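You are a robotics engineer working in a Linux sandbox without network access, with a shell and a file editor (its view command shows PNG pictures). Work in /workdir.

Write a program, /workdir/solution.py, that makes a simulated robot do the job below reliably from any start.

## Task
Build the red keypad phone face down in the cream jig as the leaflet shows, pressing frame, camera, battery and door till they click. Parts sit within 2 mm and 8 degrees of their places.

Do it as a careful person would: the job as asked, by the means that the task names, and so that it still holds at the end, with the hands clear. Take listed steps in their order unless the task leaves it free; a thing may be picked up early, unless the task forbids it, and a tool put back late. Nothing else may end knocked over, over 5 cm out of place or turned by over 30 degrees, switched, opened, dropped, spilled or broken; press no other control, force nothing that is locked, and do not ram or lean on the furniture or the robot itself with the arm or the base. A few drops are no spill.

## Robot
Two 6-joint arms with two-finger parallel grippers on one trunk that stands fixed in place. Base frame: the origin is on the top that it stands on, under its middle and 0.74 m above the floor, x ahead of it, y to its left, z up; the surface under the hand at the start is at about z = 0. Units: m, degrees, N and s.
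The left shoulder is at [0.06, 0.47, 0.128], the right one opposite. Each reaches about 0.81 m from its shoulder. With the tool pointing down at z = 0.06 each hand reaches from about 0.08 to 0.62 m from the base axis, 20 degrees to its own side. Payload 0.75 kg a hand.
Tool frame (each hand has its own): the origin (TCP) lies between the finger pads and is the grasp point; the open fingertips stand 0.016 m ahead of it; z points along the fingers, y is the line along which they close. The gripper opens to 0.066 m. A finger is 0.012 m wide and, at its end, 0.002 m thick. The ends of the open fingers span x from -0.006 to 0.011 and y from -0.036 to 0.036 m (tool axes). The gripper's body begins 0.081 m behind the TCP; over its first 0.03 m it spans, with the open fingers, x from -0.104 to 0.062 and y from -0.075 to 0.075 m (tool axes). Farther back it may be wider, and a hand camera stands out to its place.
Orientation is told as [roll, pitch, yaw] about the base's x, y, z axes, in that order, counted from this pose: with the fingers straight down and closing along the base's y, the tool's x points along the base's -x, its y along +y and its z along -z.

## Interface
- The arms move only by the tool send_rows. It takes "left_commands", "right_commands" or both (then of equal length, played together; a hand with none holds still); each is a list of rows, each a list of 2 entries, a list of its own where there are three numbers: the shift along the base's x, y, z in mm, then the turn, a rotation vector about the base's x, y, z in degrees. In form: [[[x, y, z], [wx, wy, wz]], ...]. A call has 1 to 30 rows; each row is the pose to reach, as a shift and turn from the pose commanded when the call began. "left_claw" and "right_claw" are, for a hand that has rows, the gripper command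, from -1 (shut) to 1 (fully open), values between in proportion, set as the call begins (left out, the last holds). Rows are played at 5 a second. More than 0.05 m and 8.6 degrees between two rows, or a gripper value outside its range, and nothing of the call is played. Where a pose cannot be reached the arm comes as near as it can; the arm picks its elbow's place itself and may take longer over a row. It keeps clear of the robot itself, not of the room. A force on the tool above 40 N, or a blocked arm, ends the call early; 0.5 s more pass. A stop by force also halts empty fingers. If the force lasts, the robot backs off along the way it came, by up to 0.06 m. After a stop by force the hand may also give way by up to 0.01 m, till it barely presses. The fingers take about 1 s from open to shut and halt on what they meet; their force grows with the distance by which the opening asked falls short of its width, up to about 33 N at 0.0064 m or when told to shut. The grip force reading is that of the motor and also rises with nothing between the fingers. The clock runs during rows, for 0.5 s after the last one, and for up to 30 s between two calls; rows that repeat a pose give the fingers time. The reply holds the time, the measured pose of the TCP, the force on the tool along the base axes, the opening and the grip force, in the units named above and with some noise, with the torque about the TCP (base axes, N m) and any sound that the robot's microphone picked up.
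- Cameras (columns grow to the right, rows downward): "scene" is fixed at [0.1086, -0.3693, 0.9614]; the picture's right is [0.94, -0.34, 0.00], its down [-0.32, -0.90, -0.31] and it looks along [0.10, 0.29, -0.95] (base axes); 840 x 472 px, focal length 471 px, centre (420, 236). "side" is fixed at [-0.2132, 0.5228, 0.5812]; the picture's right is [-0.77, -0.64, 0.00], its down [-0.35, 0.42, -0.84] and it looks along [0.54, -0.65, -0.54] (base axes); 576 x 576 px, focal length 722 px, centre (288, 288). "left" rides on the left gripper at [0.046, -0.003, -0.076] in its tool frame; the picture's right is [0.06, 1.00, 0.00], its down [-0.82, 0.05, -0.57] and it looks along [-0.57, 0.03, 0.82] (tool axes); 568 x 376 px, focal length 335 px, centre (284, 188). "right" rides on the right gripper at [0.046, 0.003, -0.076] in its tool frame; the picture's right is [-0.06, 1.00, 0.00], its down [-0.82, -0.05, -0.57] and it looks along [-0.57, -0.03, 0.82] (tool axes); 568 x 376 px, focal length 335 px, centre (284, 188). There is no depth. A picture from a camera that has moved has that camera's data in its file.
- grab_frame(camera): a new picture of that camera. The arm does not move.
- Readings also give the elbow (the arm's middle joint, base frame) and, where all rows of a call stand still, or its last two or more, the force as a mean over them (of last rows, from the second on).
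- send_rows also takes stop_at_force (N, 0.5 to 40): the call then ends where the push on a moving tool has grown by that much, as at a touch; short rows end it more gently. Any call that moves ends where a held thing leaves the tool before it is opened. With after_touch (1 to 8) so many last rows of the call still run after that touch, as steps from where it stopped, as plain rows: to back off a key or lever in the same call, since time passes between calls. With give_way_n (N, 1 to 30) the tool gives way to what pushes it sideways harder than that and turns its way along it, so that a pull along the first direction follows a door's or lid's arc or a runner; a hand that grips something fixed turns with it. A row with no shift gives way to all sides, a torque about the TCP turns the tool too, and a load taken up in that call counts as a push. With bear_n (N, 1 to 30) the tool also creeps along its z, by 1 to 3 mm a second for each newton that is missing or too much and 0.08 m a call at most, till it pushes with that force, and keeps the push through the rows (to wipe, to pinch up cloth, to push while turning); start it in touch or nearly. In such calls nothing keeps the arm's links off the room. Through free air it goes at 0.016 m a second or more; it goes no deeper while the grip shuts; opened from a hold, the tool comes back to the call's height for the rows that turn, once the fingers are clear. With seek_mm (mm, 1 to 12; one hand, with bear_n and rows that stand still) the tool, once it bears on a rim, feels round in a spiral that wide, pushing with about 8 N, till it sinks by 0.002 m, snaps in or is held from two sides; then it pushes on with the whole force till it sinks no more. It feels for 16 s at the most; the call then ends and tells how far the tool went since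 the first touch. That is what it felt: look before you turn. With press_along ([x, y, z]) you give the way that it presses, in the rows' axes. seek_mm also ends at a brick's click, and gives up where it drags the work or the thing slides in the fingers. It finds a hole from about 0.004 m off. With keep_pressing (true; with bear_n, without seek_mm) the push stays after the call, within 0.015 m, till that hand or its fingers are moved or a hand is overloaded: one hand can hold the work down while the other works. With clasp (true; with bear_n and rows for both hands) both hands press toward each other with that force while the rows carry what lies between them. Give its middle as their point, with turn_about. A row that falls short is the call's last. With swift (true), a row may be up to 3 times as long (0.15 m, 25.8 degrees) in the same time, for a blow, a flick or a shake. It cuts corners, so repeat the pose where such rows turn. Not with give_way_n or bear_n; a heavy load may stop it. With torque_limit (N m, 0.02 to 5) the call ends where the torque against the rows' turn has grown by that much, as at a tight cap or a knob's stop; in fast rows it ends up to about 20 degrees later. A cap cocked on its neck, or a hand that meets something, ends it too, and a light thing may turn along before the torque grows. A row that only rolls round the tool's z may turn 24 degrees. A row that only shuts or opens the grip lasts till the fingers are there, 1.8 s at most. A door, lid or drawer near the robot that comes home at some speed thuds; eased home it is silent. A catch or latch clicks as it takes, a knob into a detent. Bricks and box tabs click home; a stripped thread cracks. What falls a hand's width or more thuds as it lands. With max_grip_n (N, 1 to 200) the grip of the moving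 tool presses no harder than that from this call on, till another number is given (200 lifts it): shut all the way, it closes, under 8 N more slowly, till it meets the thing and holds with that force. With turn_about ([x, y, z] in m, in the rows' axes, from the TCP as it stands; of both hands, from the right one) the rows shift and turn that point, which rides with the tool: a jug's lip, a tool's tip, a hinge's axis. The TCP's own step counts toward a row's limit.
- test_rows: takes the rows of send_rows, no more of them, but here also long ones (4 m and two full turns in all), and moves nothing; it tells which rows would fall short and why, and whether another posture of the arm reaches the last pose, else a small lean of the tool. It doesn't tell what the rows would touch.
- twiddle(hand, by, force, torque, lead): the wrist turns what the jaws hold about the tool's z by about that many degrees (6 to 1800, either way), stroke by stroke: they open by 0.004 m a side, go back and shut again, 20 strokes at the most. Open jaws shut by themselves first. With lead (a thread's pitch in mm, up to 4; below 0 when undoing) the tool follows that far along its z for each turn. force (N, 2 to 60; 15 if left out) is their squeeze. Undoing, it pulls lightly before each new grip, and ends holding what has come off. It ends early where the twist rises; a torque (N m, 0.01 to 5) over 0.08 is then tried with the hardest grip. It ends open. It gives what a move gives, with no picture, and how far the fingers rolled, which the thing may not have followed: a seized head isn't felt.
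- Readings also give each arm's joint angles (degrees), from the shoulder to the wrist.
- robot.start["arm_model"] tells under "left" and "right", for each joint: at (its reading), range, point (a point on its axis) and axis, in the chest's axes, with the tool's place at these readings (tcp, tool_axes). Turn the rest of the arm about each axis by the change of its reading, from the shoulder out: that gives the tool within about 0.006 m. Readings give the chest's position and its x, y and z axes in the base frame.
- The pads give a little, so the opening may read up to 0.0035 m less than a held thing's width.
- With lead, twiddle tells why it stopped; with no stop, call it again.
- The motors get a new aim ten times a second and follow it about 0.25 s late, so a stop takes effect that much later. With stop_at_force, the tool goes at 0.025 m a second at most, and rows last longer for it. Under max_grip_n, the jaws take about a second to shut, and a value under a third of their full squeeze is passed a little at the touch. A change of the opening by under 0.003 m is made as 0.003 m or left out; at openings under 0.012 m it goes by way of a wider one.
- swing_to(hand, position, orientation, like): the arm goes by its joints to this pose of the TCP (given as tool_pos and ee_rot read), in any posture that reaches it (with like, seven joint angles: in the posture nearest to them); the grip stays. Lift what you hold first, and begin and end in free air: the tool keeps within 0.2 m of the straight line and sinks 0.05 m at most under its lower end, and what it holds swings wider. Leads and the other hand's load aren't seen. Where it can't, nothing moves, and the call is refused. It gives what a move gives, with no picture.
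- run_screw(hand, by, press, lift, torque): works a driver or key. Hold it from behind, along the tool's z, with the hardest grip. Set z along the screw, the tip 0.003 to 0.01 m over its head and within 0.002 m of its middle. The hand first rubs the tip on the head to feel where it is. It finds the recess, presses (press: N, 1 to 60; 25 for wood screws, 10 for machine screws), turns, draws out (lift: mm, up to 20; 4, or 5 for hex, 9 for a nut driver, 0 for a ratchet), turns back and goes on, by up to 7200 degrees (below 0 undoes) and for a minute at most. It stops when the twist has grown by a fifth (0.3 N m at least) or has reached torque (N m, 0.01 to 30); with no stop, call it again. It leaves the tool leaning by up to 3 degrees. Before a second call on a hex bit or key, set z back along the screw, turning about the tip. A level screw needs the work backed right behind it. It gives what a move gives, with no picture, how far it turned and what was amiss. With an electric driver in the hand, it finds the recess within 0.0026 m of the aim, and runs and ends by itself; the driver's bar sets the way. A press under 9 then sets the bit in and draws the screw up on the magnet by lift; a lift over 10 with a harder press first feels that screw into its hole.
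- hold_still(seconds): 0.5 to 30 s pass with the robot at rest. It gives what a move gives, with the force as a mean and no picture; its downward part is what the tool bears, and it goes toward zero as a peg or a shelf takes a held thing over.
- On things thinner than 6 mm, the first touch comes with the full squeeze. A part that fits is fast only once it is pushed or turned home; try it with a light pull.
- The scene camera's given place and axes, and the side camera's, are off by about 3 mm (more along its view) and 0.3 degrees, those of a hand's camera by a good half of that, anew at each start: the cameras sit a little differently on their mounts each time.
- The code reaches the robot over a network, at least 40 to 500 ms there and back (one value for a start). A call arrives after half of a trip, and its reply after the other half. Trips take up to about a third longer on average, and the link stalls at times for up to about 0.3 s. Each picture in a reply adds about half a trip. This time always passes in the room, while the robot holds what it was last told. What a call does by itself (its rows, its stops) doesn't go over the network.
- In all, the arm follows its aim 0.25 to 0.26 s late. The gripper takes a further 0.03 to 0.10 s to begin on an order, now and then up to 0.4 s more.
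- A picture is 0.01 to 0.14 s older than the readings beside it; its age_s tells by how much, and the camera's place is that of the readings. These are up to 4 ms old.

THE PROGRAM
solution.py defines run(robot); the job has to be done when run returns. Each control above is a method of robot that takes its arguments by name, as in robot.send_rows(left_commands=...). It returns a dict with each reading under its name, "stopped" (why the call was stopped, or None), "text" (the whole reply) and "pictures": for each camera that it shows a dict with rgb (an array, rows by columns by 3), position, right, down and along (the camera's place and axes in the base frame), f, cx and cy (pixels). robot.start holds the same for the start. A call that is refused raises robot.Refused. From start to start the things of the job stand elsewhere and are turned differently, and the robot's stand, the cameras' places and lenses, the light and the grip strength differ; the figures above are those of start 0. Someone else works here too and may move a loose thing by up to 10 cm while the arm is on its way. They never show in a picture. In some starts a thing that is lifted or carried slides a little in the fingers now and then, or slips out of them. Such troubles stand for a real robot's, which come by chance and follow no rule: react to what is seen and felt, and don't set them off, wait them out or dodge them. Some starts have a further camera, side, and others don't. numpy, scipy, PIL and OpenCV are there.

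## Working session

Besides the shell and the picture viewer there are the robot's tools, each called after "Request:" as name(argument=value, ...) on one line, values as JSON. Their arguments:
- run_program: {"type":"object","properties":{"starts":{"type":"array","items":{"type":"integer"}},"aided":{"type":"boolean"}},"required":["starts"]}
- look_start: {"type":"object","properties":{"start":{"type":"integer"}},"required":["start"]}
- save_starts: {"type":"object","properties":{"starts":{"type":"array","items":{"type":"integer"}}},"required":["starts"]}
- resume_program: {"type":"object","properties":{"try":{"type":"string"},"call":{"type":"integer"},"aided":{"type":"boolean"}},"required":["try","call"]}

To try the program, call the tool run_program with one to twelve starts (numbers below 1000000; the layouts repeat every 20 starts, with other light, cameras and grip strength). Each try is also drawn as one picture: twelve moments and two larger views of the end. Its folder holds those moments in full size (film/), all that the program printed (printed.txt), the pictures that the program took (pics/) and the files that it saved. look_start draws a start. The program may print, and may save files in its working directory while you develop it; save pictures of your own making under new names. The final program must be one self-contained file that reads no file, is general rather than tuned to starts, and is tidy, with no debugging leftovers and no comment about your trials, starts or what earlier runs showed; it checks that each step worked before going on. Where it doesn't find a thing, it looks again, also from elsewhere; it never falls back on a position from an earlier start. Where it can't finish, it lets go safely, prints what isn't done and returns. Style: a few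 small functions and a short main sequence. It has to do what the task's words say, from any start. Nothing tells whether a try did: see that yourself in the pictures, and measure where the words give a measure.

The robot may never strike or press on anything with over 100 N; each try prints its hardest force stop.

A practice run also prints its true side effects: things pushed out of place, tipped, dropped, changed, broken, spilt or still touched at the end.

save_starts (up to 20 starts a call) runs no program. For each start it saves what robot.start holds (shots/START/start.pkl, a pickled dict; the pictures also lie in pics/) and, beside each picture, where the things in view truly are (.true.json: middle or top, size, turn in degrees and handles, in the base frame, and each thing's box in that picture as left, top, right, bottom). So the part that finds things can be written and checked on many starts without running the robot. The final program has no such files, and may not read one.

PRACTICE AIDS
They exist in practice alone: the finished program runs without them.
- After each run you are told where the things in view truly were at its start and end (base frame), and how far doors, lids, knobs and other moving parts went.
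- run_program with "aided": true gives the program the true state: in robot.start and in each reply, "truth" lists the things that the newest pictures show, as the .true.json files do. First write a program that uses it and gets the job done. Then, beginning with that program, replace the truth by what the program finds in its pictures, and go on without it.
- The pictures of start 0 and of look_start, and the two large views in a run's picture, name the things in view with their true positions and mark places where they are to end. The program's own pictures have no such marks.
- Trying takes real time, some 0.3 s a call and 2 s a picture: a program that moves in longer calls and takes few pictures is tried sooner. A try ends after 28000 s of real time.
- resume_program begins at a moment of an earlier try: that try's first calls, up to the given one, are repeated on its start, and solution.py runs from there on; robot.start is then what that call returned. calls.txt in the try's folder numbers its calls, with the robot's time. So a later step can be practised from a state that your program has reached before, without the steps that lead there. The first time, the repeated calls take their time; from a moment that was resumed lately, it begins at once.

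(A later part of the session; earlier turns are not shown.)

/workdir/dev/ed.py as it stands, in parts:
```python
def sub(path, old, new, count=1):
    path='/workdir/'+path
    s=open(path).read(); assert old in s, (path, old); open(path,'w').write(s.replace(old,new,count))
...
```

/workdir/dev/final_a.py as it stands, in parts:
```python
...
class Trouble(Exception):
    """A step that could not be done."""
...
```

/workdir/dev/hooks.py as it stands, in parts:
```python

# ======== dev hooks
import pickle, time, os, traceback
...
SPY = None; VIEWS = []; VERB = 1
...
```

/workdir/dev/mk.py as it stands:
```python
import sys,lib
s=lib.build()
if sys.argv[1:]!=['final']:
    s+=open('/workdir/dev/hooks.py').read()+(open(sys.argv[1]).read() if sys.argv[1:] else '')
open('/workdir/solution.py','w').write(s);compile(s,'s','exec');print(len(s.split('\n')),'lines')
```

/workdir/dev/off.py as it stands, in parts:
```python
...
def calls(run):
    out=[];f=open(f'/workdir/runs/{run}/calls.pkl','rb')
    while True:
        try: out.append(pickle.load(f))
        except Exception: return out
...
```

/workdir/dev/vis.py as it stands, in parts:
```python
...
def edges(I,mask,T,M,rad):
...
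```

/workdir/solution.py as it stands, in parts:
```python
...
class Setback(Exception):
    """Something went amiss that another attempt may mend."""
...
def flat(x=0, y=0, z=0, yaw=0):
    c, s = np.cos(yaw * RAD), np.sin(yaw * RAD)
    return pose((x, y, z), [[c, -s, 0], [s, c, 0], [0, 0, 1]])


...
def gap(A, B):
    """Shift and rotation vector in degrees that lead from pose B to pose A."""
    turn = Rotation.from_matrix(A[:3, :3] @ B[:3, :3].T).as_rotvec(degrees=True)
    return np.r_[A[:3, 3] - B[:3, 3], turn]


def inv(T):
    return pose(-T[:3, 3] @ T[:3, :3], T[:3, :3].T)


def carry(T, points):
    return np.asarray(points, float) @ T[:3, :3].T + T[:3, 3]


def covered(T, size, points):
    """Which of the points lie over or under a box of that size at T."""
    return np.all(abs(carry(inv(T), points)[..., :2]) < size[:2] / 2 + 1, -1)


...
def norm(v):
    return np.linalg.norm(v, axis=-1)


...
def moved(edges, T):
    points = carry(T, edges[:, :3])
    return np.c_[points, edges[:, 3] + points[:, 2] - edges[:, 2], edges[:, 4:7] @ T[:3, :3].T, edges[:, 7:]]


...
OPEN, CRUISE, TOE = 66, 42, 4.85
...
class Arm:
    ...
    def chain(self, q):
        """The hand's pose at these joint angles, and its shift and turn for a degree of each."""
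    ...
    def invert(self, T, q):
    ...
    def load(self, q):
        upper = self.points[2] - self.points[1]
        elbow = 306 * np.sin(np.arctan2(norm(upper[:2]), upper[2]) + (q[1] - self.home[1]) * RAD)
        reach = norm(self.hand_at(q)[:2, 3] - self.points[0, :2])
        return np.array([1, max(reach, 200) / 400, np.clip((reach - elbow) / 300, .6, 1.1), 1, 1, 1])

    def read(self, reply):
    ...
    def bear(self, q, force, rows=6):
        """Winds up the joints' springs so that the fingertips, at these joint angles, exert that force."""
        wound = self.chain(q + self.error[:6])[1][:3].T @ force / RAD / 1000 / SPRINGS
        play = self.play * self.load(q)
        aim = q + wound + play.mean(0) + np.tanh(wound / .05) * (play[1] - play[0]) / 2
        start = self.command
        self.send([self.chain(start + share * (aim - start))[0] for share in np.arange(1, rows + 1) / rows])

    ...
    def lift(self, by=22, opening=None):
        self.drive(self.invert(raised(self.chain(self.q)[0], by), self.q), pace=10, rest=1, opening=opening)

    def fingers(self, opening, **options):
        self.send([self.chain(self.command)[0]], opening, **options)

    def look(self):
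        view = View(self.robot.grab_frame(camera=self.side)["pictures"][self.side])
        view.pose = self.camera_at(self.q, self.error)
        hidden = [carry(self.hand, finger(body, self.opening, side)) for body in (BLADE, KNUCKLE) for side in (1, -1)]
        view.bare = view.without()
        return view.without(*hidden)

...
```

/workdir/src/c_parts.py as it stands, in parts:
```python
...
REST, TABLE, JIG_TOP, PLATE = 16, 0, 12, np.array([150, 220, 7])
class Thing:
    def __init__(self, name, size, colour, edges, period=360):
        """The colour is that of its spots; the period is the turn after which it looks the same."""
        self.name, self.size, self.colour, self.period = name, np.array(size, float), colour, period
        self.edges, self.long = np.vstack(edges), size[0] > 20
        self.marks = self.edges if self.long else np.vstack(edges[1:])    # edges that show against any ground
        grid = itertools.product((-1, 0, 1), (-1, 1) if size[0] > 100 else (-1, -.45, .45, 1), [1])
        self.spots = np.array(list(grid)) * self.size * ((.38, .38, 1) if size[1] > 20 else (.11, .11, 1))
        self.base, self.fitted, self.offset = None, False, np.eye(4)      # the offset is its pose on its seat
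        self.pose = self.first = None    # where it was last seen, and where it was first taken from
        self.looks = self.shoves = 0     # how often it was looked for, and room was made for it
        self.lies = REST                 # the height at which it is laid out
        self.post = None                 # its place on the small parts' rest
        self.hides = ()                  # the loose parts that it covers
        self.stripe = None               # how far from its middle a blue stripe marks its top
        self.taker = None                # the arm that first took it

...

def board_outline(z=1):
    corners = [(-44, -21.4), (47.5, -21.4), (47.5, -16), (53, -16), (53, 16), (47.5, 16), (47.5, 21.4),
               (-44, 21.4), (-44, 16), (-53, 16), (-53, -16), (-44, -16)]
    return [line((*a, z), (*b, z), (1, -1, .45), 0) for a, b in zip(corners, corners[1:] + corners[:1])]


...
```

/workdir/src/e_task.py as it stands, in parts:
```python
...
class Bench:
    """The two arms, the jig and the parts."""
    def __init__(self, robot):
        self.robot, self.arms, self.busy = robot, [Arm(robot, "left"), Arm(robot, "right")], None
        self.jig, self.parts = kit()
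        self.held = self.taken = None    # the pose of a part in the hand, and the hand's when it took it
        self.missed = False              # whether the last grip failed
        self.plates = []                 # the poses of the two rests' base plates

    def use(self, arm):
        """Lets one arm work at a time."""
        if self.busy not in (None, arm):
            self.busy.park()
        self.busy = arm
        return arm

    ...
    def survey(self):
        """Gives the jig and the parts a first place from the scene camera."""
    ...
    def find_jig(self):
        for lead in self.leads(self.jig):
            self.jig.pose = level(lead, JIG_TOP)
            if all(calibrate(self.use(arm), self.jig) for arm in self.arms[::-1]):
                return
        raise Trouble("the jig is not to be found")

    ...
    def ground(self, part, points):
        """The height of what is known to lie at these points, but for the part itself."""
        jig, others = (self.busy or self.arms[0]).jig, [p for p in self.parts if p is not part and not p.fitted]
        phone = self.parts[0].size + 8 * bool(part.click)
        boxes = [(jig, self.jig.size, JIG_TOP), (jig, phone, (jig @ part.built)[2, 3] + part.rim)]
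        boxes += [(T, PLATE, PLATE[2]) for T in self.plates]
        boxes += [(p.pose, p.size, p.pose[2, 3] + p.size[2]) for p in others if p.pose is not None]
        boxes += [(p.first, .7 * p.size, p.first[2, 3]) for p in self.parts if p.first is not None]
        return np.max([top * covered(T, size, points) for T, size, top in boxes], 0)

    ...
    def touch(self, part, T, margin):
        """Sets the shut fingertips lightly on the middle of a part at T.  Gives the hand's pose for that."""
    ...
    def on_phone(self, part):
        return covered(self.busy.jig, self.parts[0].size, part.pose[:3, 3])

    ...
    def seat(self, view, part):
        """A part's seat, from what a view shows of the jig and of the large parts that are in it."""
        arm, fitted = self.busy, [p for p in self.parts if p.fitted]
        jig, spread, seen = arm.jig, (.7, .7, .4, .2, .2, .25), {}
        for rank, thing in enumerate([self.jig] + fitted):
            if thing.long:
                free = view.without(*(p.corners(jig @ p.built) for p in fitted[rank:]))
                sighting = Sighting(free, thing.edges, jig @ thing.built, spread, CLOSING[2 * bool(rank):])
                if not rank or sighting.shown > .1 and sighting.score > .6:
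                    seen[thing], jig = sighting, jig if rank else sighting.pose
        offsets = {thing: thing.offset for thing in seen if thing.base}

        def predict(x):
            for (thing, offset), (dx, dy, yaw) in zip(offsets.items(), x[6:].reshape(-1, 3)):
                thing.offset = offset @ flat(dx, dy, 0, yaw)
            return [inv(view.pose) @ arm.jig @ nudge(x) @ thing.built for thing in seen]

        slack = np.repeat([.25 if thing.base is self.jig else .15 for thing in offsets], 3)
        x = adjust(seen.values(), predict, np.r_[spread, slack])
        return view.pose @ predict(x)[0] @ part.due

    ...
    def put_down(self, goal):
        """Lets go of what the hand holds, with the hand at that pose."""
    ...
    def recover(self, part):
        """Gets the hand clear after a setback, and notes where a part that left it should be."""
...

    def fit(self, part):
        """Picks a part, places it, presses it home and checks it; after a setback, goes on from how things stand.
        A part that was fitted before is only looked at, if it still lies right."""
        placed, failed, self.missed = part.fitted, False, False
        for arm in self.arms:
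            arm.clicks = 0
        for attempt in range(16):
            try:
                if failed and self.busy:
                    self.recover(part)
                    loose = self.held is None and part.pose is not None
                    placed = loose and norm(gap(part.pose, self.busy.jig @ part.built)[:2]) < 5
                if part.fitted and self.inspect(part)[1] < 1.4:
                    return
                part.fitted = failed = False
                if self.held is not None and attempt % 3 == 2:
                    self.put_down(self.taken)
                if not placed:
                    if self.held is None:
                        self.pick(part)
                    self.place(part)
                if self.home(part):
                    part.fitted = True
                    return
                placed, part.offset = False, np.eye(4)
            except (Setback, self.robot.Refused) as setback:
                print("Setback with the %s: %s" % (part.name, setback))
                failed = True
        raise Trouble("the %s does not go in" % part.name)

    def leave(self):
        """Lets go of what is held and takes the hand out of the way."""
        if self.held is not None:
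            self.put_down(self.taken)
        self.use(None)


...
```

```bash
cd /workdir; nproc; free -g | head -2; ls runs | grep -E '^0(5[89]|6[01])' | tr '\n' ' '; ls -la runs/061_start115 | head -30; cat dev/lib.py | head -40; cat dev/ed.py; diff <(sed '/dev hooks/,$d' runs/061_start115/solution.py) dev/final_a.py | head -150
```

```text
2
               total        used        free      shared  buff/cache   available
Mem:               3           0           3           0           0           3
058_start68 059_start100 059_start101 059_start102 059_start103 059_start104 059_start105 059_start106 059_start107 059_start108 059_start109 059_start110 059_start111 060_start105 061_start112 061_start113 061_start114 061_start115 061_start116 061_start117 total 94320
drwxr-xr-x   4 agent agent     4096 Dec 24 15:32 .
drwxr-xr-x 163 agent agent     4096 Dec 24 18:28 ..
-rw-r--r--   1 agent agent 94680071 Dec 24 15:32 calls.pkl
-rw-r--r--   1 agent agent    15789 Jan  1  1970 calls.txt
drwxr-xr-x   2 agent agent     4096 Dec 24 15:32 film
-rw-r--r--   1 agent agent  1473094 Jan  1  1970 film.png
drwxr-xr-x   2 agent agent    12288 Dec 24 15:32 pics
-rw-r--r--   1 agent agent    25609 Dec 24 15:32 printed.txt
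-rw-r--r--   1 agent agent    73437 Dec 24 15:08 solution.py
-rw-r--r--   1 agent agent    14931 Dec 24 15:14 state_130.pkl
-rw-r--r--   1 agent agent    15241 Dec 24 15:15 state_178.pkl
-rw-r--r--   1 agent agent    15557 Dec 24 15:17 state_220.pkl
-rw-r--r--   1 agent agent    15880 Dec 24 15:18 state_252.pkl
-rw-r--r--   1 agent agent    16207 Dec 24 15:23 state_418.pkl
-rw-r--r--   1 agent agent    16530 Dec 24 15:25 state_475.pkl
-rw-r--r--   1 agent agent    16849 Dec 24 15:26 state_506.pkl
-rw-r--r--   1 agent agent    17161 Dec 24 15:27 state_538.pkl
-rw-r--r--   1 agent agent    17478 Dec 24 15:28 state_574.pkl
-rw-r--r--   1 agent agent    17808 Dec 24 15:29 state_631.pkl
-rw-r--r--   1 agent agent    18120 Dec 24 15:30 state_670.pkl
-rw-r--r--   1 agent agent    18451 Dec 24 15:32 state_715.pkl
-rw-r--r--   1 agent agent    14612 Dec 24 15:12 state_82.pkl
-rw-r--r--   1 agent agent    34753 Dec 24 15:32 views.pkl
import glob,sys,types
def build(pattern='[a-z]_*.py'):
    return ''.join(open(f).read() for f in sorted(glob.glob('/workdir/src/'+pattern)))
def module():
    m=types.ModuleType('S');sys.modules['S']=m;open('/tmp/S.py','w').write(build());exec(compile(build(),'/tmp/S.py','exec'),m.__dict__);return m
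def sub(path, old, new, count=1):
    path='/workdir/'+path
    s=open(path).read(); assert old in s, (path, old); open(path,'w').write(s.replace(old,new,count))
def between(path, a, b, new):
    path='/workdir/'+path
    s=open(path).read(); i=s.index(a); j=s.index(b,i) if b else len(s); open(path,'w').write(s[:i]+new+s[j:])
306c306
<         self.looks = 0                   # how often it was looked for
---
>         self.looks = self.shoves = 0     # how often it was looked for, and room was made for it
411c411
<         microphone.goes(housing, (-49, 0, 1.7), rim=3, tips=-.9, top=3.5),
---
>         microphone.goes(housing, (-48.65, 0, 1.7), rim=3, tips=-.9, top=3.5),
526a527,533
>     def reach(self, T):
>         """The joint angles for a pose that the hand has to take."""
>         q = self.joints(T)
>         if q is None:
>             raise Setback("a place is out of the %s arm's reach" % self.side)
>         return q
> 
588,589d594
<         if self.joints(goal) is None:
<             raise Setback("a place is out of the %s arm's reach" % self.side)
592,593c597,598
<             ends = [cruising(T) for T in (self.hand, goal) if far and lowest(T, OPEN) < CRUISE - 5] + [goal]
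<             self.drive(*(q for q in map(self.joints, ends) if q is not None), rest=1, opening=opening)
---
>             ends = [cruising(T) for T in (self.hand, goal) if far and lowest(T, OPEN) < CRUISE - 5]
>             self.drive(*(q for q in map(self.joints, ends) if q is not None), self.reach(goal), rest=1, opening=opening)
763a769,837
> def spot(view, thing, near, radius):
>     """The best match of a thing in a wide view, on a rest or on the table."""
>     return max((thing.match(view, level(near, z), radius) for z in (REST, TABLE)), key=lambda match: match[0])
> 
> 
> def merit(view, part, seen):
>     """How well a sighting bears out a part's edges and its colour."""
>     spots, shown = view.pixels(carry(seen.seen, part.spots)), min(1, seen.shown / (.5 if part.size[0] > 100 else .8))
>     return seen.score * shown * likeness(view, spots[None], part.colour).mean()
> 
> 
> def recognise(view, part, near):
>     """The best sighting of a part close to a pose, level or leaning, or None."""
>     def attempt(T, reach, turn, tilt, doubt):
>         guess = part.match(view, T, reach, turn)[1]
>         seen = Sighting(view, part.edges, guess, (3, 3, 2 + tilt / 2, tilt, tilt, 4), CLOSING)
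>         return max(best, (merit(view, part, seen) - doubt, seen), key=lambda pair: pair[0])
> 
>     best = -1, None
>     best = attempt(near, 15, 30, 1, 0)
>     for z in (near[2, 3], REST, TABLE, 8, 24):
>         if best[0] < .85:
>             best = attempt(level(near, z), 45, 360, 1, .05)
>     for step, reach, turn in ((24, 25, 360), (12, 10, 24)):
>         around = level(near) if turn == 360 else best[1].pose
>         for tilt in itertools.product((-step, 0, step), repeat=2):
>             if best[0] < .8:
>                 best = attempt(around @ nudge((0, 0, 0, *tilt, 0)), reach, turn, 6, .05)
>     return best[1] if best[0] >= .5 else None
> 
> 
> def triangulate(part, views, sightings):
>     """A part's pose as the second of two views has it, and the worse view's merit for that.
>     The first view may be a little displaced, as the arm is not quite where it reads."""
>     T = sightings[1].pose
> 
>     def predict(x):
>         return inv(views[0].pose) @ flat(*x[6:]) @ T @ nudge(x), inv(views[1].pose) @ T @ nudge(x)
> 
>     for _ in range(2):
>         x = adjust(sightings, predict, (20, 20, 20, 5, 5, 10, .6, .6, .6))
>         poses = [view.pose @ seen for view, seen in zip(views, predict(x))]
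>         sightings = [Sighting(view, part.edges, guess, (.5, .5, .5, 1, 1, 1)) for view, guess in zip(views, poses)]
>         T = poses[1]
>     agree = norm(x[6:]) < 3.5 and all(norm(gap(seen.pose, guess)[:3]) < 1.2 for seen, guess in zip(sightings, poses))
>     return T, agree * min(merit(view, part, seen) for view, seen in zip(views, sightings))
> 
> 
> def in_hand(view, part, guess):
>     """A part's sighting between the fingers, where it may have slid along them or swung."""
>     seen = Sighting(view, part.marks, guess, (1.5, .15, .3, .4, 1.5 if part.long else .2, .4), CLOSING)
>     if seen.score < .8:
>         spread, tilts = ((2, .2, 1.2, .5, 3, .6), range(-12, 13, 4)) if part.long else ((2, .2, .3, .4, .2, .4), [0])
>         slid = max((Sighting(view, part.marks, guess @ nudge((x, 0, 0, 0, tilt, 0)), spread)
>                     for x in range(-8, 9, 2) for tilt in tilts), key=lambda sighting: sighting.score)
>         if slid.score > seen.score + .15:
>             return slid
>     return seen
> 
> 
> def squared(held):
>     """The turn of a thing in the hand once the flat fingers have set its sides true."""
>     side = np.array([0, np.sign(held[1, 1]), 0])
>     along = held[:3, 0] * (1, 0, 1) / norm(held[::2, 0][:2])
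>     return np.c_[along, side, np.cross(along, side)]
> 
> 
> # ---------------------------------------------------------------- handling the parts
> 
771c845
<         self.misses = 0                  # how many grips in a row have failed
---
>         self.missed = False              # whether the last grip failed
921,922c995,996
<     def pick(self, part):
<         """Grips a part and lifts it.  Beside one that lies on something, the fingertips first feel for that."""
---
>     def approach(self, part):
>         """Finds a part.  After a failed grip, first draws it or its neighbour to a better place."""
924,925c998,999
<         if self.misses and self.on_phone(part):
<             self.misses = 0
---
>         if self.missed and self.on_phone(part):
>             self.missed = False
928c1002
<         if self.misses and not part.propped(part.pose):
---
>         if self.missed and not part.propped(part.pose):
931c1005,1008
<         arm, self.misses = self.busy, self.misses + 1
---
> 
>     def straddle(self, part):
>         """Lowers the fingers on both sides of a part.  Beside one that lies on something, they feel for that."""
>         arm = self.busy
938c1015
<         goal, overturned = T @ hold, part.taker and part.overturned(arm.look(), part.pose)
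---
>         goal = T @ hold
945c1022
<             arm.bear(arm.joints(goal), (0, 0, -2))
---
>             arm.bear(arm.reach(goal), (0, 0, -2))
948a1026,1032
> 
>     def pick(self, part):
>         """Grips a part and lifts it."""
>         self.approach(part)
>         arm, self.missed = self.busy, True
>         overturned = part.taker and part.overturned(arm.look(), part.pose)
>         self.straddle(part)
955c1039
<         self.held, self.misses = pose(self.held[:3, 3] * (1, 0, 1), squared(self.held)), 0
---
>         self.held, self.missed = pose(self.held[:3, 3] * (1, 0, 1), squared(self.held)), False
994c1078
<         arm.bear(arm.joints(goal), (0, 0, -3))
---
>         arm.bear(arm.reach(goal), (0, 0, -3))
1040c1124,1125
<         if crowding and self.misses % 2:
---
>         part.shoves += 1
```

```bash
cd /workdir/dev; cat > rp.py <<'E'
import sys,pickle,types,numpy as np,cv2
cv2.setNumThreads(1)
for run in sys.argv[1:]:
    src=open(f'/workdir/runs/{run}/solution.py').read().split('# ======== dev hooks')[0]
    old="                if not rank or sighting.shown > .1 and sighting.score > .6:\n"
    assert old in src
    src=src.replace(old,"                LOG.append((thing.name[:5], round(float(sighting.shown),2), round(float(sighting.score),2)))\n"+old)
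    src=src.replace("        offsets = {thing: thing.offset","        print(RUN, part.name[:6].replace(' ','_'), self.held is not None, LOG[:], flush=True); LOG.clear()\n        offsets = {thing: thing.offset")
    m={'LOG':[],'RUN':run}; exec(src,m)
    f=open(f'/workdir/runs/{run}/calls.pkl','rb')
    class R:
        class Refused(Exception): pass
        start=pickle.load(f)[2]
        def __getattr__(s,name):
            def call(**kw):
                n,k,r=pickle.load(f)
                if n!=name: print('SYNC LOST',run,n,name); raise KeyboardInterrupt
                if r is None: raise s.Refused()
                return r
            return call
    try: m['run'](R())
    except (KeyboardInterrupt,Exception) as e: print('END',repr(e))
E
export OMP_NUM_THREADS=1 OPENBLAS_NUM_THREADS=1
(python rp.py 061_start112 061_start113 061_start114 059_start100 059_start101 059_start102 > rp1.txt 2>&1 &) ; (python rp.py 061_start115 061_start116 061_start117 059_start106 059_start107 059_start108 > rp2.txt 2>&1 &)
cp -r ../src ../src_a
python - <<'E'
from ed import *
import glob
print(glob.glob('/workdir/src/*'))
F='src/e_task.py'
sub(F,'''        self.plates = []   ''','''        self.adrift = False              # whether the last look missed the phone in its place
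        self.plates = []   ''')
sub(F,'''        boxes = [(jig, self.jig.size, JIG_TOP), (jig, phone, (jig @ part.built)[2, 3] + part.rim)]
''','''        boxes = [(jig, self.jig.size, JIG_TOP)]
        boxes += [(jig, phone, (jig @ part.built)[2, 3] + part.rim)] if part in self.parts else []
''')
sub(F,'''        arm, fitted = self.busy, [p for p in self.parts if p.fitted]
        jig, spread, seen = arm.jig, (.7, .7, .4, .2, .2, .25), {}
''','''        arm, fitted = self.busy, [p for p in self.parts if p.fitted and part.base is not self.jig]
        jig, spread, seen, missing = arm.jig, (.7, .7, .4, .2, .2, .25), {}, False
''')
sub(F,'''                    seen[thing], jig = sighting, jig if rank else sighting.pose
''','''                    seen[thing], jig = sighting, jig if rank else sighting.pose
                missing |= rank > 0 and sighting.shown > .2 and sighting.score < .45
        if missing and len(seen) == 1 and part.alarms < 2:
            part.alarms, self.adrift = part.alarms + 1, True
            raise Setback("the phone is not to be seen in its place")
''')
sub(F,'''    def fit(self, part):
''','''    def reseat(self, part):
        """Puts a held part back, and the phone between the jig's corners if it has left them."""
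        on_it = self.held is None and self.on_phone(part)
        phone = joined([p for p in self.parts if p.long and (p.fitted or p is part and on_it)])
        if self.held is not None:
            self.put_down(self.taken)
        arm, clicks, self.adrift, phone.pose = self.busy, self.busy.clicks, False, self.busy.jig
        self.fit(phone)
        self.parts[0].offset, self.use(arm).clicks = phone.offset, clicks

    def fit(self, part):
''')
sub(F,'''                    self.recover(part)
                    loose =''','''                    self.recover(part)
                    if self.adrift:
                        self.reseat(part)
                    loose =''')
sub('src/c_parts.py','''        self.lies = REST   ''','''        self.alarms = 0                  # how often the phone under it was missed
        self.lies = REST   ''')
sub('src/c_parts.py','''def board_outline(''','''def joined(parts):
    """The housing and the parts that follow it, as one thing."""
    phone = copy.copy(parts[0])
    for part in parts[1:]:
        T = inv(phone.built) @ part.built
        bare = phone.edges[~covered(T, part.size, phone.edges[:, :3])]
        phone.edges = phone.marks = np.vstack([bare, moved(part.edges, T)])
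        if covered(T, part.size, (0, 0, 0)):
            phone.top = T[2, 3] + part.top
        if part.size[0] > 100:
            phone.colour, phone.spots = part.colour, carry(T, part.spots)
    return phone


def board_outline(''')
E
cat > z1.py <<'E'
PLANS = {  # by the start's layout
}
def displace(b, way):
    arm = b.busy
    phone = joined([p for p in b.parts if p.long and p.fitted])
    b.touch(phone, arm.jig @ flat(way[2], 0), 0)
    H = arm.hand
    for k in range(1, 16):
        d = arm.jig[:3, :3] @ np.array([way[0], way[1], 0.]); u = d / norm(d)
        arm.bear(arm.invert(flat(*(u * 2.5)) @ arm.chain(arm.q)[0], arm.q), (*(u[:2] * min(4, .5 * k)), -3), rows=2)
        if norm(gap(arm.hand, H)[:2]) > norm(d): break
    arm.bear(arm.q, (0, 0, 0)); arm.lift(); arm.fingers(OPEN); arm.look()
    print('DISPLACED', gap(arm.hand, H)[:2], tr('front housing'))
E
grep -n "def y1\|^def \|^main" y1.py | head; sleep 45; cat rp1.txt rp2.txt | cut -c1-200 | head -70
```

```text
['/workdir/src/b_vision.py', '/workdir/src/d_arm.py', '/workdir/src/e_task.py', '/workdir/src/a_geo.py', '/workdir/src/c_parts.py']
5:def place(s,p):
18:def fit(s,p):
27:def locate(s,p):
32:def examine(s,p,lead):
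061_start115 front_ True [('jig', 0.32, 0.99)]
061_start115 front_ True [('jig', 0.46, 0.99)]
061_start115 front_ False [('jig', 0.62, 0.99)]
061_start115 front_ False [('jig', 0.62, 0.98)]
```

```bash
cd /workdir/dev; cat y1.py | head -45; ls ../shots | head -30 | tr '\n' ' '; cat rp1.txt rp2.txt | cut -c1-200 | head -70; uptime
```

```text
# deliberate drops during the carry
VERB=1
RNG=np.random.default_rng(); DROPPED=set(); SHARE=.8
_place=Bench.place
def place(s,p):
    if p.name in DROPPED or RNG.uniform()>SHARE or not p.long: DROPPED.add(p.name); return _place(s,p)
    DROPPED.add(p.name); arm=s.busy
    goal=raised(s.over(p, arm.jig @ p.base.built @ p.seat), 10)
    a,b=[arm.joints(raised(T,max(0,CRUISE-T[2,3]))) for T in (arm.hand,goal)]
    f=RNG.uniform(.05,1); L=norm(gap(arm.hand,goal)[:2])
    arm.drive(a,a+f*(b-a)); H=arm.hand
    arm.fingers(min(OPEN,arm.opening+5))
    arm.drive(a+min(1,f+RNG.uniform(10,40)/L)*(b-a)); arm.look()
    print('DROP #%d'%SPY.n,p.name,'f %.2f'%f,p6(H@s.held)[[0,1,2,5]],'true',tr(p.name))
    raise Setback('dropped on purpose')
Bench.place=place
_fit=Bench.fit
def fit(s,p):
    try: _fit(s,p)
    except Trouble as t:
        print('TROUBLE',t)
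        if not p.long or p.name in('display','keymat','SIM card','battery'): p.fitted=True; p.offset=np.eye(4); s.held=None
        else: raise
Bench.fit=fit
after(Bench,'examine',lambda r,n0,s,p,lead: r or print('   examine failed #%d'%SPY.n,p6(lead)[[0,1,2,5]],'true',tr(p.name)))
_locate=Bench.locate
def locate(s,p):
    global N0
    N0=SPY.n; return _locate(s,p)
Bench.locate=locate
_ex=Bench.examine
def examine(s,p,lead):
    if SPY.n-N0>70: raise Trouble('looked too long for the '+p.name)
    return _ex(s,p,lead)
Bench.examine=examine
0 1 10 11 12 13 14 15 16 17 18 19 2 3 4 5 6 7 8 9 061_start115 front_ True [('jig', 0.32, 0.99)]
061_start115 front_ True [('jig', 0.46, 0.99)]
061_start115 front_ False [('jig', 0.62, 0.99)]
061_start115 front_ False [('jig', 0.62, 0.98)]
 18:33:59 up 21:52,  0 users,  load average: 1.27, 0.37, 0.16
```

```bash
cd /workdir/dev; cat >> z1.py <<'E'
VERB = 1
def main(robot):
    c = [t['centre'] for t in robot.start['truth'] if t['name'] == 'front housing'][0]
    plans = {(244, 222): ((0, 1, 2), (0, 8, -22), 3), (232, 215): ((0, 2), (0, -4, -22), 3), (121, 141): ((0, 6), (0, -8, 0), 7),
             (167, 167): ((0, 5), (7, 4, 0), 6), (233, 127): ((0, 6), None, 11)}
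    before, way, k = plans[min(plans, key=lambda p: norm(np.array(p) - 1000 * np.array(c[:2])))]
    b = Bench(robot); b.survey(); b.find_jig()
    for i in before: b.fit(b.parts[i])
    if way: displace(b, way)
    else:
        home = b.home
        def once(part):
            del b.home
            part.fitted = True; displace(b, (0, 7, 0)); part.fitted = False
            return home(part)
        b.home = once
    b.fit(b.parts[k]); b.leave()
_ex=Bench.examine
def examine(s,p,lead):
    if SPY.n>520: raise Trouble('too long')
    return _ex(s,p,lead)
Bench.examine=examine
E
python mk.py z1.py; for p in $(pgrep -f rp.py); do renice 19 $p; done; cat rp1.txt rp2.txt | cut -c1-200 | head -70
```

```text
1485 lines
SYNC LOST 061_start112 send_rows swing_to
END KeyboardInterrupt()
SYNC LOST 061_start113 send_rows swing_to
END KeyboardInterrupt()
SYNC LOST 061_start114 send_rows swing_to
END KeyboardInterrupt()
059_start100 front_ True [('jig', 0.32, 1.0)]
059_start100 front_ True [('jig', 0.44, 0.97)]
059_start100 front_ False [('jig', 0.6, 0.99)]
059_start100 front_ False [('jig', 0.61, 0.99)]
061_start115 front_ True [('jig', 0.32, 0.99)]
061_start115 front_ True [('jig', 0.46, 0.99)]
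061_start115 front_ False [('jig', 0.62, 0.99)]
061_start115 front_ False [('jig', 0.62, 0.98)]
bash: renice: command not found
bash: renice: command not found
```

Request:
run_program(starts=[234,225,226,227,228], aided=true)

```text
start 234: the program ran to its end; ended at 382 s after 237 calls; force stops 0; side effects: none; picture: runs/066_start234/film.png
truly, at the start (base frame, m): front housing middle [0.244, 0.222, 0.02], turned -97.0 degrees; rubber keymat middle [0.327, 0.249, 0.018], turned -97.0 degrees; display module middle [0.317, 0.173, 0.018], turned -97.0 degrees; earpiece middle [0.268, -0.142, 0.018], turned -106.0 degrees; microphone middle [0.254, -0.19, 0.018], turned -106.0 degrees; keypad circuit board middle [0.401, 0.202, 0.017], turned -97.0 degrees; loudspeaker middle [0.339, -0.162, 0.018], turned -106.0 degrees; vibration motor middle [0.324, -0.215, 0.018], turned -106.0 degrees; sim card middle [0.31, -0.263, 0.016], turned -106.0 degrees; middle frame middle [0.127, -0.154, 0.005], turned 99.0 degrees; camera module middle [0.241, -0.238, 0.019], turned -106.0 degrees; keypad battery middle [0.4, -0.232, 0.019], turned -106.0 degrees; battery door middle [0.364, 0.023, 0.004], turned -65.0 degrees; housing parts rest middle [0.324, 0.212, 0.008], turned -97.0 degrees; small parts rest middle [0.333, -0.212, 0.008], turned -106.0 degrees; keypad phone leaflet middle [0.605, 0.081, 0.133], turned -93.0 degrees
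truly, at the end (base frame, m): front housing middle [0.26, 0.01, 0.016], turned -90.0 degrees; rubber keymat middle [0.259, 0.031, 0.015], turned -90.0 degrees; display module middle [0.26, -0.012, 0.015], turned -90.0 degrees; earpiece middle [0.268, -0.142, 0.018], turned -106.0 degrees; microphone middle [0.26, 0.058, 0.015], turned -90.0 degrees; keypad circuit board middle [0.401, 0.202, 0.017], turned -97.0 degrees; loudspeaker middle [0.339, -0.162, 0.018], turned -106.0 degrees; vibration motor middle [0.324, -0.215, 0.018], turned -106.0 degrees; sim card middle [0.31, -0.263, 0.016], turned -106.0 degrees; middle frame middle [0.127, -0.154, 0.005], turned 99.0 degrees; camera module middle [0.241, -0.238, 0.019], turned -106.0 degrees; keypad battery middle [0.4, -0.232, 0.019], turned -106.0 degrees; battery door middle [0.364, 0.023, 0.004], turned -65.0 degrees; charge indicator middle [0.235, 0.365, 0.014], turned -90.0 degrees; torch module middle [0.29, 0.365, 0.014], turned -90.0 degrees; spring plate middle [0.24, 0.46, 0.018], turned -90.0 degrees

start 225: the program ran to its end; ended at 343 s after 203 calls; force stops 0; side effects: none; picture: runs/066_start225/film.png
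truly, at the start (base frame, m): front housing middle [0.232, 0.215, 0.02], turned -89.0 degrees; rubber keymat middle [0.31, 0.253, 0.018], turned -89.0 degrees; display module middle [0.311, 0.177, 0.018], turned -89.0 degrees; earpiece middle [0.25, -0.12, 0.018], turned -107.0 degrees; microphone middle [0.236, -0.168, 0.018], turned -107.0 degrees; keypad circuit board middle [0.39, 0.217, 0.017], turned -89.0 degrees; loudspeaker middle [0.321, -0.142, 0.018], turned -107.0 degrees; vibration motor middle [0.305, -0.195, 0.018], turned -107.0 degrees; sim card middle [0.29, -0.243, 0.016], turned -107.0 degrees; middle frame middle [0.353, 0.044, 0.005], turned -89.0 degrees; camera module middle [0.221, -0.216, 0.019], turned -107.0 degrees; keypad battery middle [0.381, -0.213, 0.019], turned -107.0 degrees; battery door middle [0.441, 0.045, 0.004], turned -107.0 degrees; small parts rest middle [0.314, -0.192, 0.008], turned -107.0 degrees; housing parts rest middle [0.312, 0.216, 0.008], turned -89.0 degrees; keypad phone leaflet middle [0.603, 0.031, 0.133], turned -87.0 degrees
truly, at the end (base frame, m): front housing middle [0.26, 0.01, 0.016], turned -90.0 degrees; rubber keymat middle [0.259, 0.031, 0.015], turned -90.0 degrees; display module middle [0.311, 0.177, 0.018], turned -89.0 degrees; earpiece middle [0.25, -0.12, 0.018], turned -107.0 degrees; microphone middle [0.26, 0.058, 0.015], turned -90.0 degrees; keypad circuit board middle [0.39, 0.217, 0.017], turned -89.0 degrees; loudspeaker middle [0.321, -0.142, 0.018], turned -107.0 degrees; vibration motor middle [0.305, -0.195, 0.018], turned -107.0 degrees; sim card middle [0.29, -0.243, 0.016], turned -107.0 degrees; middle frame middle [0.353, 0.044, 0.005], turned -89.0 degrees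; camera module middle [0.221, -0.216, 0.019], turned -107.0 degrees; keypad battery middle [0.381, -0.213, 0.019], turned -107.0 degrees; battery door middle [0.441, 0.045, 0.004], turned -107.0 degrees; charge indicator middle [0.235, 0.365, 0.014], turned -90.0 degrees; torch module middle [0.29, 0.365, 0.014], turned -90.0 degrees; spring plate middle [0.24, 0.46, 0.018], turned -90.0 degrees

start 226: the program ran to its end; ended at 409 s after 199 calls; force stops 0; side effects: none; picture: runs/066_start226/film.png
truly, at the start (base frame, m): front housing middle [0.121, 0.141, 0.02], turned -76.0 degrees; rubber keymat middle [0.188, 0.196, 0.018], turned -76.0 degrees; display module middle [0.206, 0.122, 0.018], turned -76.0 degrees; keypad circuit board middle [0.274, 0.179, 0.017], turned -76.0 degrees; loudspeaker middle [0.238, -0.225, 0.018], turned -94.0 degrees; sim card middle [0.231, -0.33, 0.016], turned -94.0 degrees; middle frame middle [0.302, -0.076, 0.005], turned -108.0 degrees; keypad battery middle [0.312, -0.28, 0.019], turned -94.0 degrees; battery door middle [0.394, -0.005, 0.004], turned -87.0 degrees; housing parts rest middle [0.199, 0.16, 0.008], turned -76.0 degrees; keypad phone leaflet middle [0.567, -0.096, 0.133], turned -93.0 degrees; small parts rest middle [0.243, -0.275, 0.008], turned -94.0 degrees; port cover middle [0.345, 0.315, 0.02], turned -90.0 degrees; button cap middle [0.29, 0.315, 0.015], turned -90.0 degrees; torch module middle [0.24, 0.315, 0.014], turned -90.0 degrees; charge indicator middle [0.185, 0.315, 0.014], turned -90.0 degrees
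truly, at the end (base frame, m): front housing middle [0.21, -0.04, 0.016], turned -90.0 degrees; rubber keymat middle [0.188, 0.196, 0.018], turned -76.0 degrees; display module middle [0.206, 0.122, 0.018], turned -76.0 degrees; earpiece middle [0.164, -0.22, 0.018], turned -94.0 degrees; keypad circuit board middle [0.274, 0.179, 0.017], turned -76.0 degrees; loudspeaker middle [0.238, -0.225, 0.018], turned -94.0 degrees; vibration motor middle [0.234, -0.28, 0.018], turned -94.0 degrees; sim card middle [0.231, -0.33, 0.016], turned -94.0 degrees; middle frame middle [0.21, -0.04, 0.02], turned -90.0 degrees; keypad battery middle [0.312, -0.28, 0.019], turned -94.0 degrees; battery door middle [0.394, -0.005, 0.004], turned -87.0 degrees; copper contact plate middle [0.268, 0.41, 0.021], turned -90.0 degrees; spring plate middle [0.19, 0.41, 0.018], turned -90.0 degrees; circuit parts rest middle [0.268, 0.375, 0.008], turned -90.0 degrees; torch module middle [0.24, 0.315, 0.014], turned -90.0 degrees; charging board middle [0.346, 0.41, 0.021], turned -90.0 degrees

start 227: the program ran to its end; ended at 320 s after 187 calls; force stops 0; side effects: none; picture: runs/066_start227/film.png
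truly, at the start (base frame, m): front housing middle [0.167, 0.167, 0.02], turned -78.0 degrees; rubber keymat middle [0.236, 0.219, 0.018], turned -78.0 degrees; display module middle [0.252, 0.145, 0.018], turned -78.0 degrees; keypad circuit board middle [0.322, 0.199, 0.017], turned -78.0 degrees; loudspeaker middle [0.224, -0.166, 0.018], turned -58.0 degrees; sim card middle [0.279, -0.256, 0.016], turned -58.0 degrees; middle frame middle [0.343, 0.004, 0.005], turned -106.0 degrees; keypad battery middle [0.317, -0.168, 0.019], turned -58.0 degrees; battery door middle [0.429, 0.021, 0.004], turned -89.0 degrees; housing parts rest middle [0.246, 0.183, 0.008], turned -78.0 degrees; small parts rest middle [0.257, -0.204, 0.008], turned -58.0 degrees; button cap middle [0.34, 0.365, 0.015], turned -90.0 degrees; torch module middle [0.29, 0.365, 0.014], turned -90.0 degrees; keypad phone leaflet middle [0.587, 0.017, 0.133], turned -86.0 degrees; port cover middle [0.395, 0.365, 0.02], turned -90.0 degrees; charge indicator middle [0.235, 0.365, 0.014], turned -90.0 degrees
truly, at the end (base frame, m): front housing middle [0.26, 0.01, 0.016], turned -90.0 degrees; rubber keymat middle [0.236, 0.219, 0.018], turned -78.0 degrees; display module middle [0.252, 0.145, 0.018], turned -78.0 degrees; earpiece middle [0.161, -0.205, 0.018], turned -58.0 degrees; keypad circuit board middle [0.26, 0.011, 0.018], turned -90.0 degrees; loudspeaker middle [0.224, -0.166, 0.018], turned -58.0 degrees; vibration motor middle [0.253, -0.213, 0.018], turned -58.0 degrees; sim card middle [0.279, -0.256, 0.016], turned -58.0 degrees; middle frame middle [0.26, 0.01, 0.02], turned -90.0 degrees; camera module middle [0.213, -0.29, 0.019], turned -58.0 degrees; keypad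 battery middle [0.317, -0.168, 0.019], turned -58.0 degrees; battery door middle [0.429, 0.021, 0.004], turned -89.0 degrees; charge indicator middle [0.235, 0.365, 0.014], turned -90.0 degrees; torch module middle [0.29, 0.365, 0.014], turned -90.0 degrees; spring plate middle [0.24, 0.46, 0.018], turned -90.0 degrees; button cap middle [0.34, 0.365, 0.015], turned -90.0 degrees

start 228: the program ran to its end; ended at 672 s after 328 calls; force stops 0; side effects: none; picture: runs/066_start228/film.png
truly, at the start (base frame, m): front housing middle [0.233, 0.127, 0.02], turned -91.0 degrees; rubber keymat middle [0.312, 0.163, 0.018], turned -91.0 degrees; display module middle [0.31, 0.087, 0.018], turned -91.0 degrees; earpiece middle [0.162, -0.256, 0.018], turned -100.0 degrees; microphone middle [0.154, -0.305, 0.018], turned -100.0 degrees; keypad circuit board middle [0.391, 0.124, 0.017], turned -91.0 degrees; loudspeaker middle [0.235, -0.268, 0.018], turned -100.0 degrees; vibration motor middle [0.226, -0.322, 0.018], turned -100.0 degrees; sim card middle [0.217, -0.372, 0.016], turned -100.0 degrees; middle frame middle [0.348, -0.065, 0.005], turned 99.0 degrees; camera module middle [0.145, -0.354, 0.019], turned -100.0 degrees; keypad battery middle [0.303, -0.33, 0.019], turned -100.0 degrees; battery door middle [0.091, -0.108, 0.004], turned -65.0 degrees; housing parts rest middle [0.313, 0.126, 0.008], turned -91.0 degrees; keypad phone leaflet middle [0.559, 0.013, 0.133], turned -91.0 degrees; small parts rest middle [0.234, -0.319, 0.008], turned -100.0 degrees
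truly, at the end (base frame, m): front housing middle [0.26, -0.09, 0.016], turned -90.0 degrees; rubber keymat middle [0.31, 0.163, 0.018], turned -91.0 degrees; display module middle [0.308, 0.087, 0.018], turned -91.0 degrees; earpiece middle [0.162, -0.256, 0.018], turned -100.0 degrees; microphone middle [0.154, -0.305, 0.018], turned -100.0 degrees; keypad circuit board middle [0.389, 0.124, 0.017], turned -91.0 degrees; loudspeaker middle [0.235, -0.268, 0.018], turned -100.0 degrees; vibration motor middle [0.226, -0.322, 0.018], turned -100.0 degrees; sim card middle [0.217, -0.372, 0.016], turned -100.0 degrees; middle frame middle [0.26, -0.09, 0.02], turned -90.0 degrees; camera module middle [0.145, -0.354, 0.019], turned -100.0 degrees; keypad battery middle [0.26, -0.09, 0.025], turned -90.0 degrees; battery door middle [0.091, -0.108, 0.004], turned -65.0 degrees; spring plate middle [0.24, 0.36, 0.018], turned -90.0 degrees; copper contact plate middle [0.318, 0.36, 0.021], turned -90.0 degrees; small parts rest middle [0.234, -0.319, 0.008], turned -100.0 degrees
```

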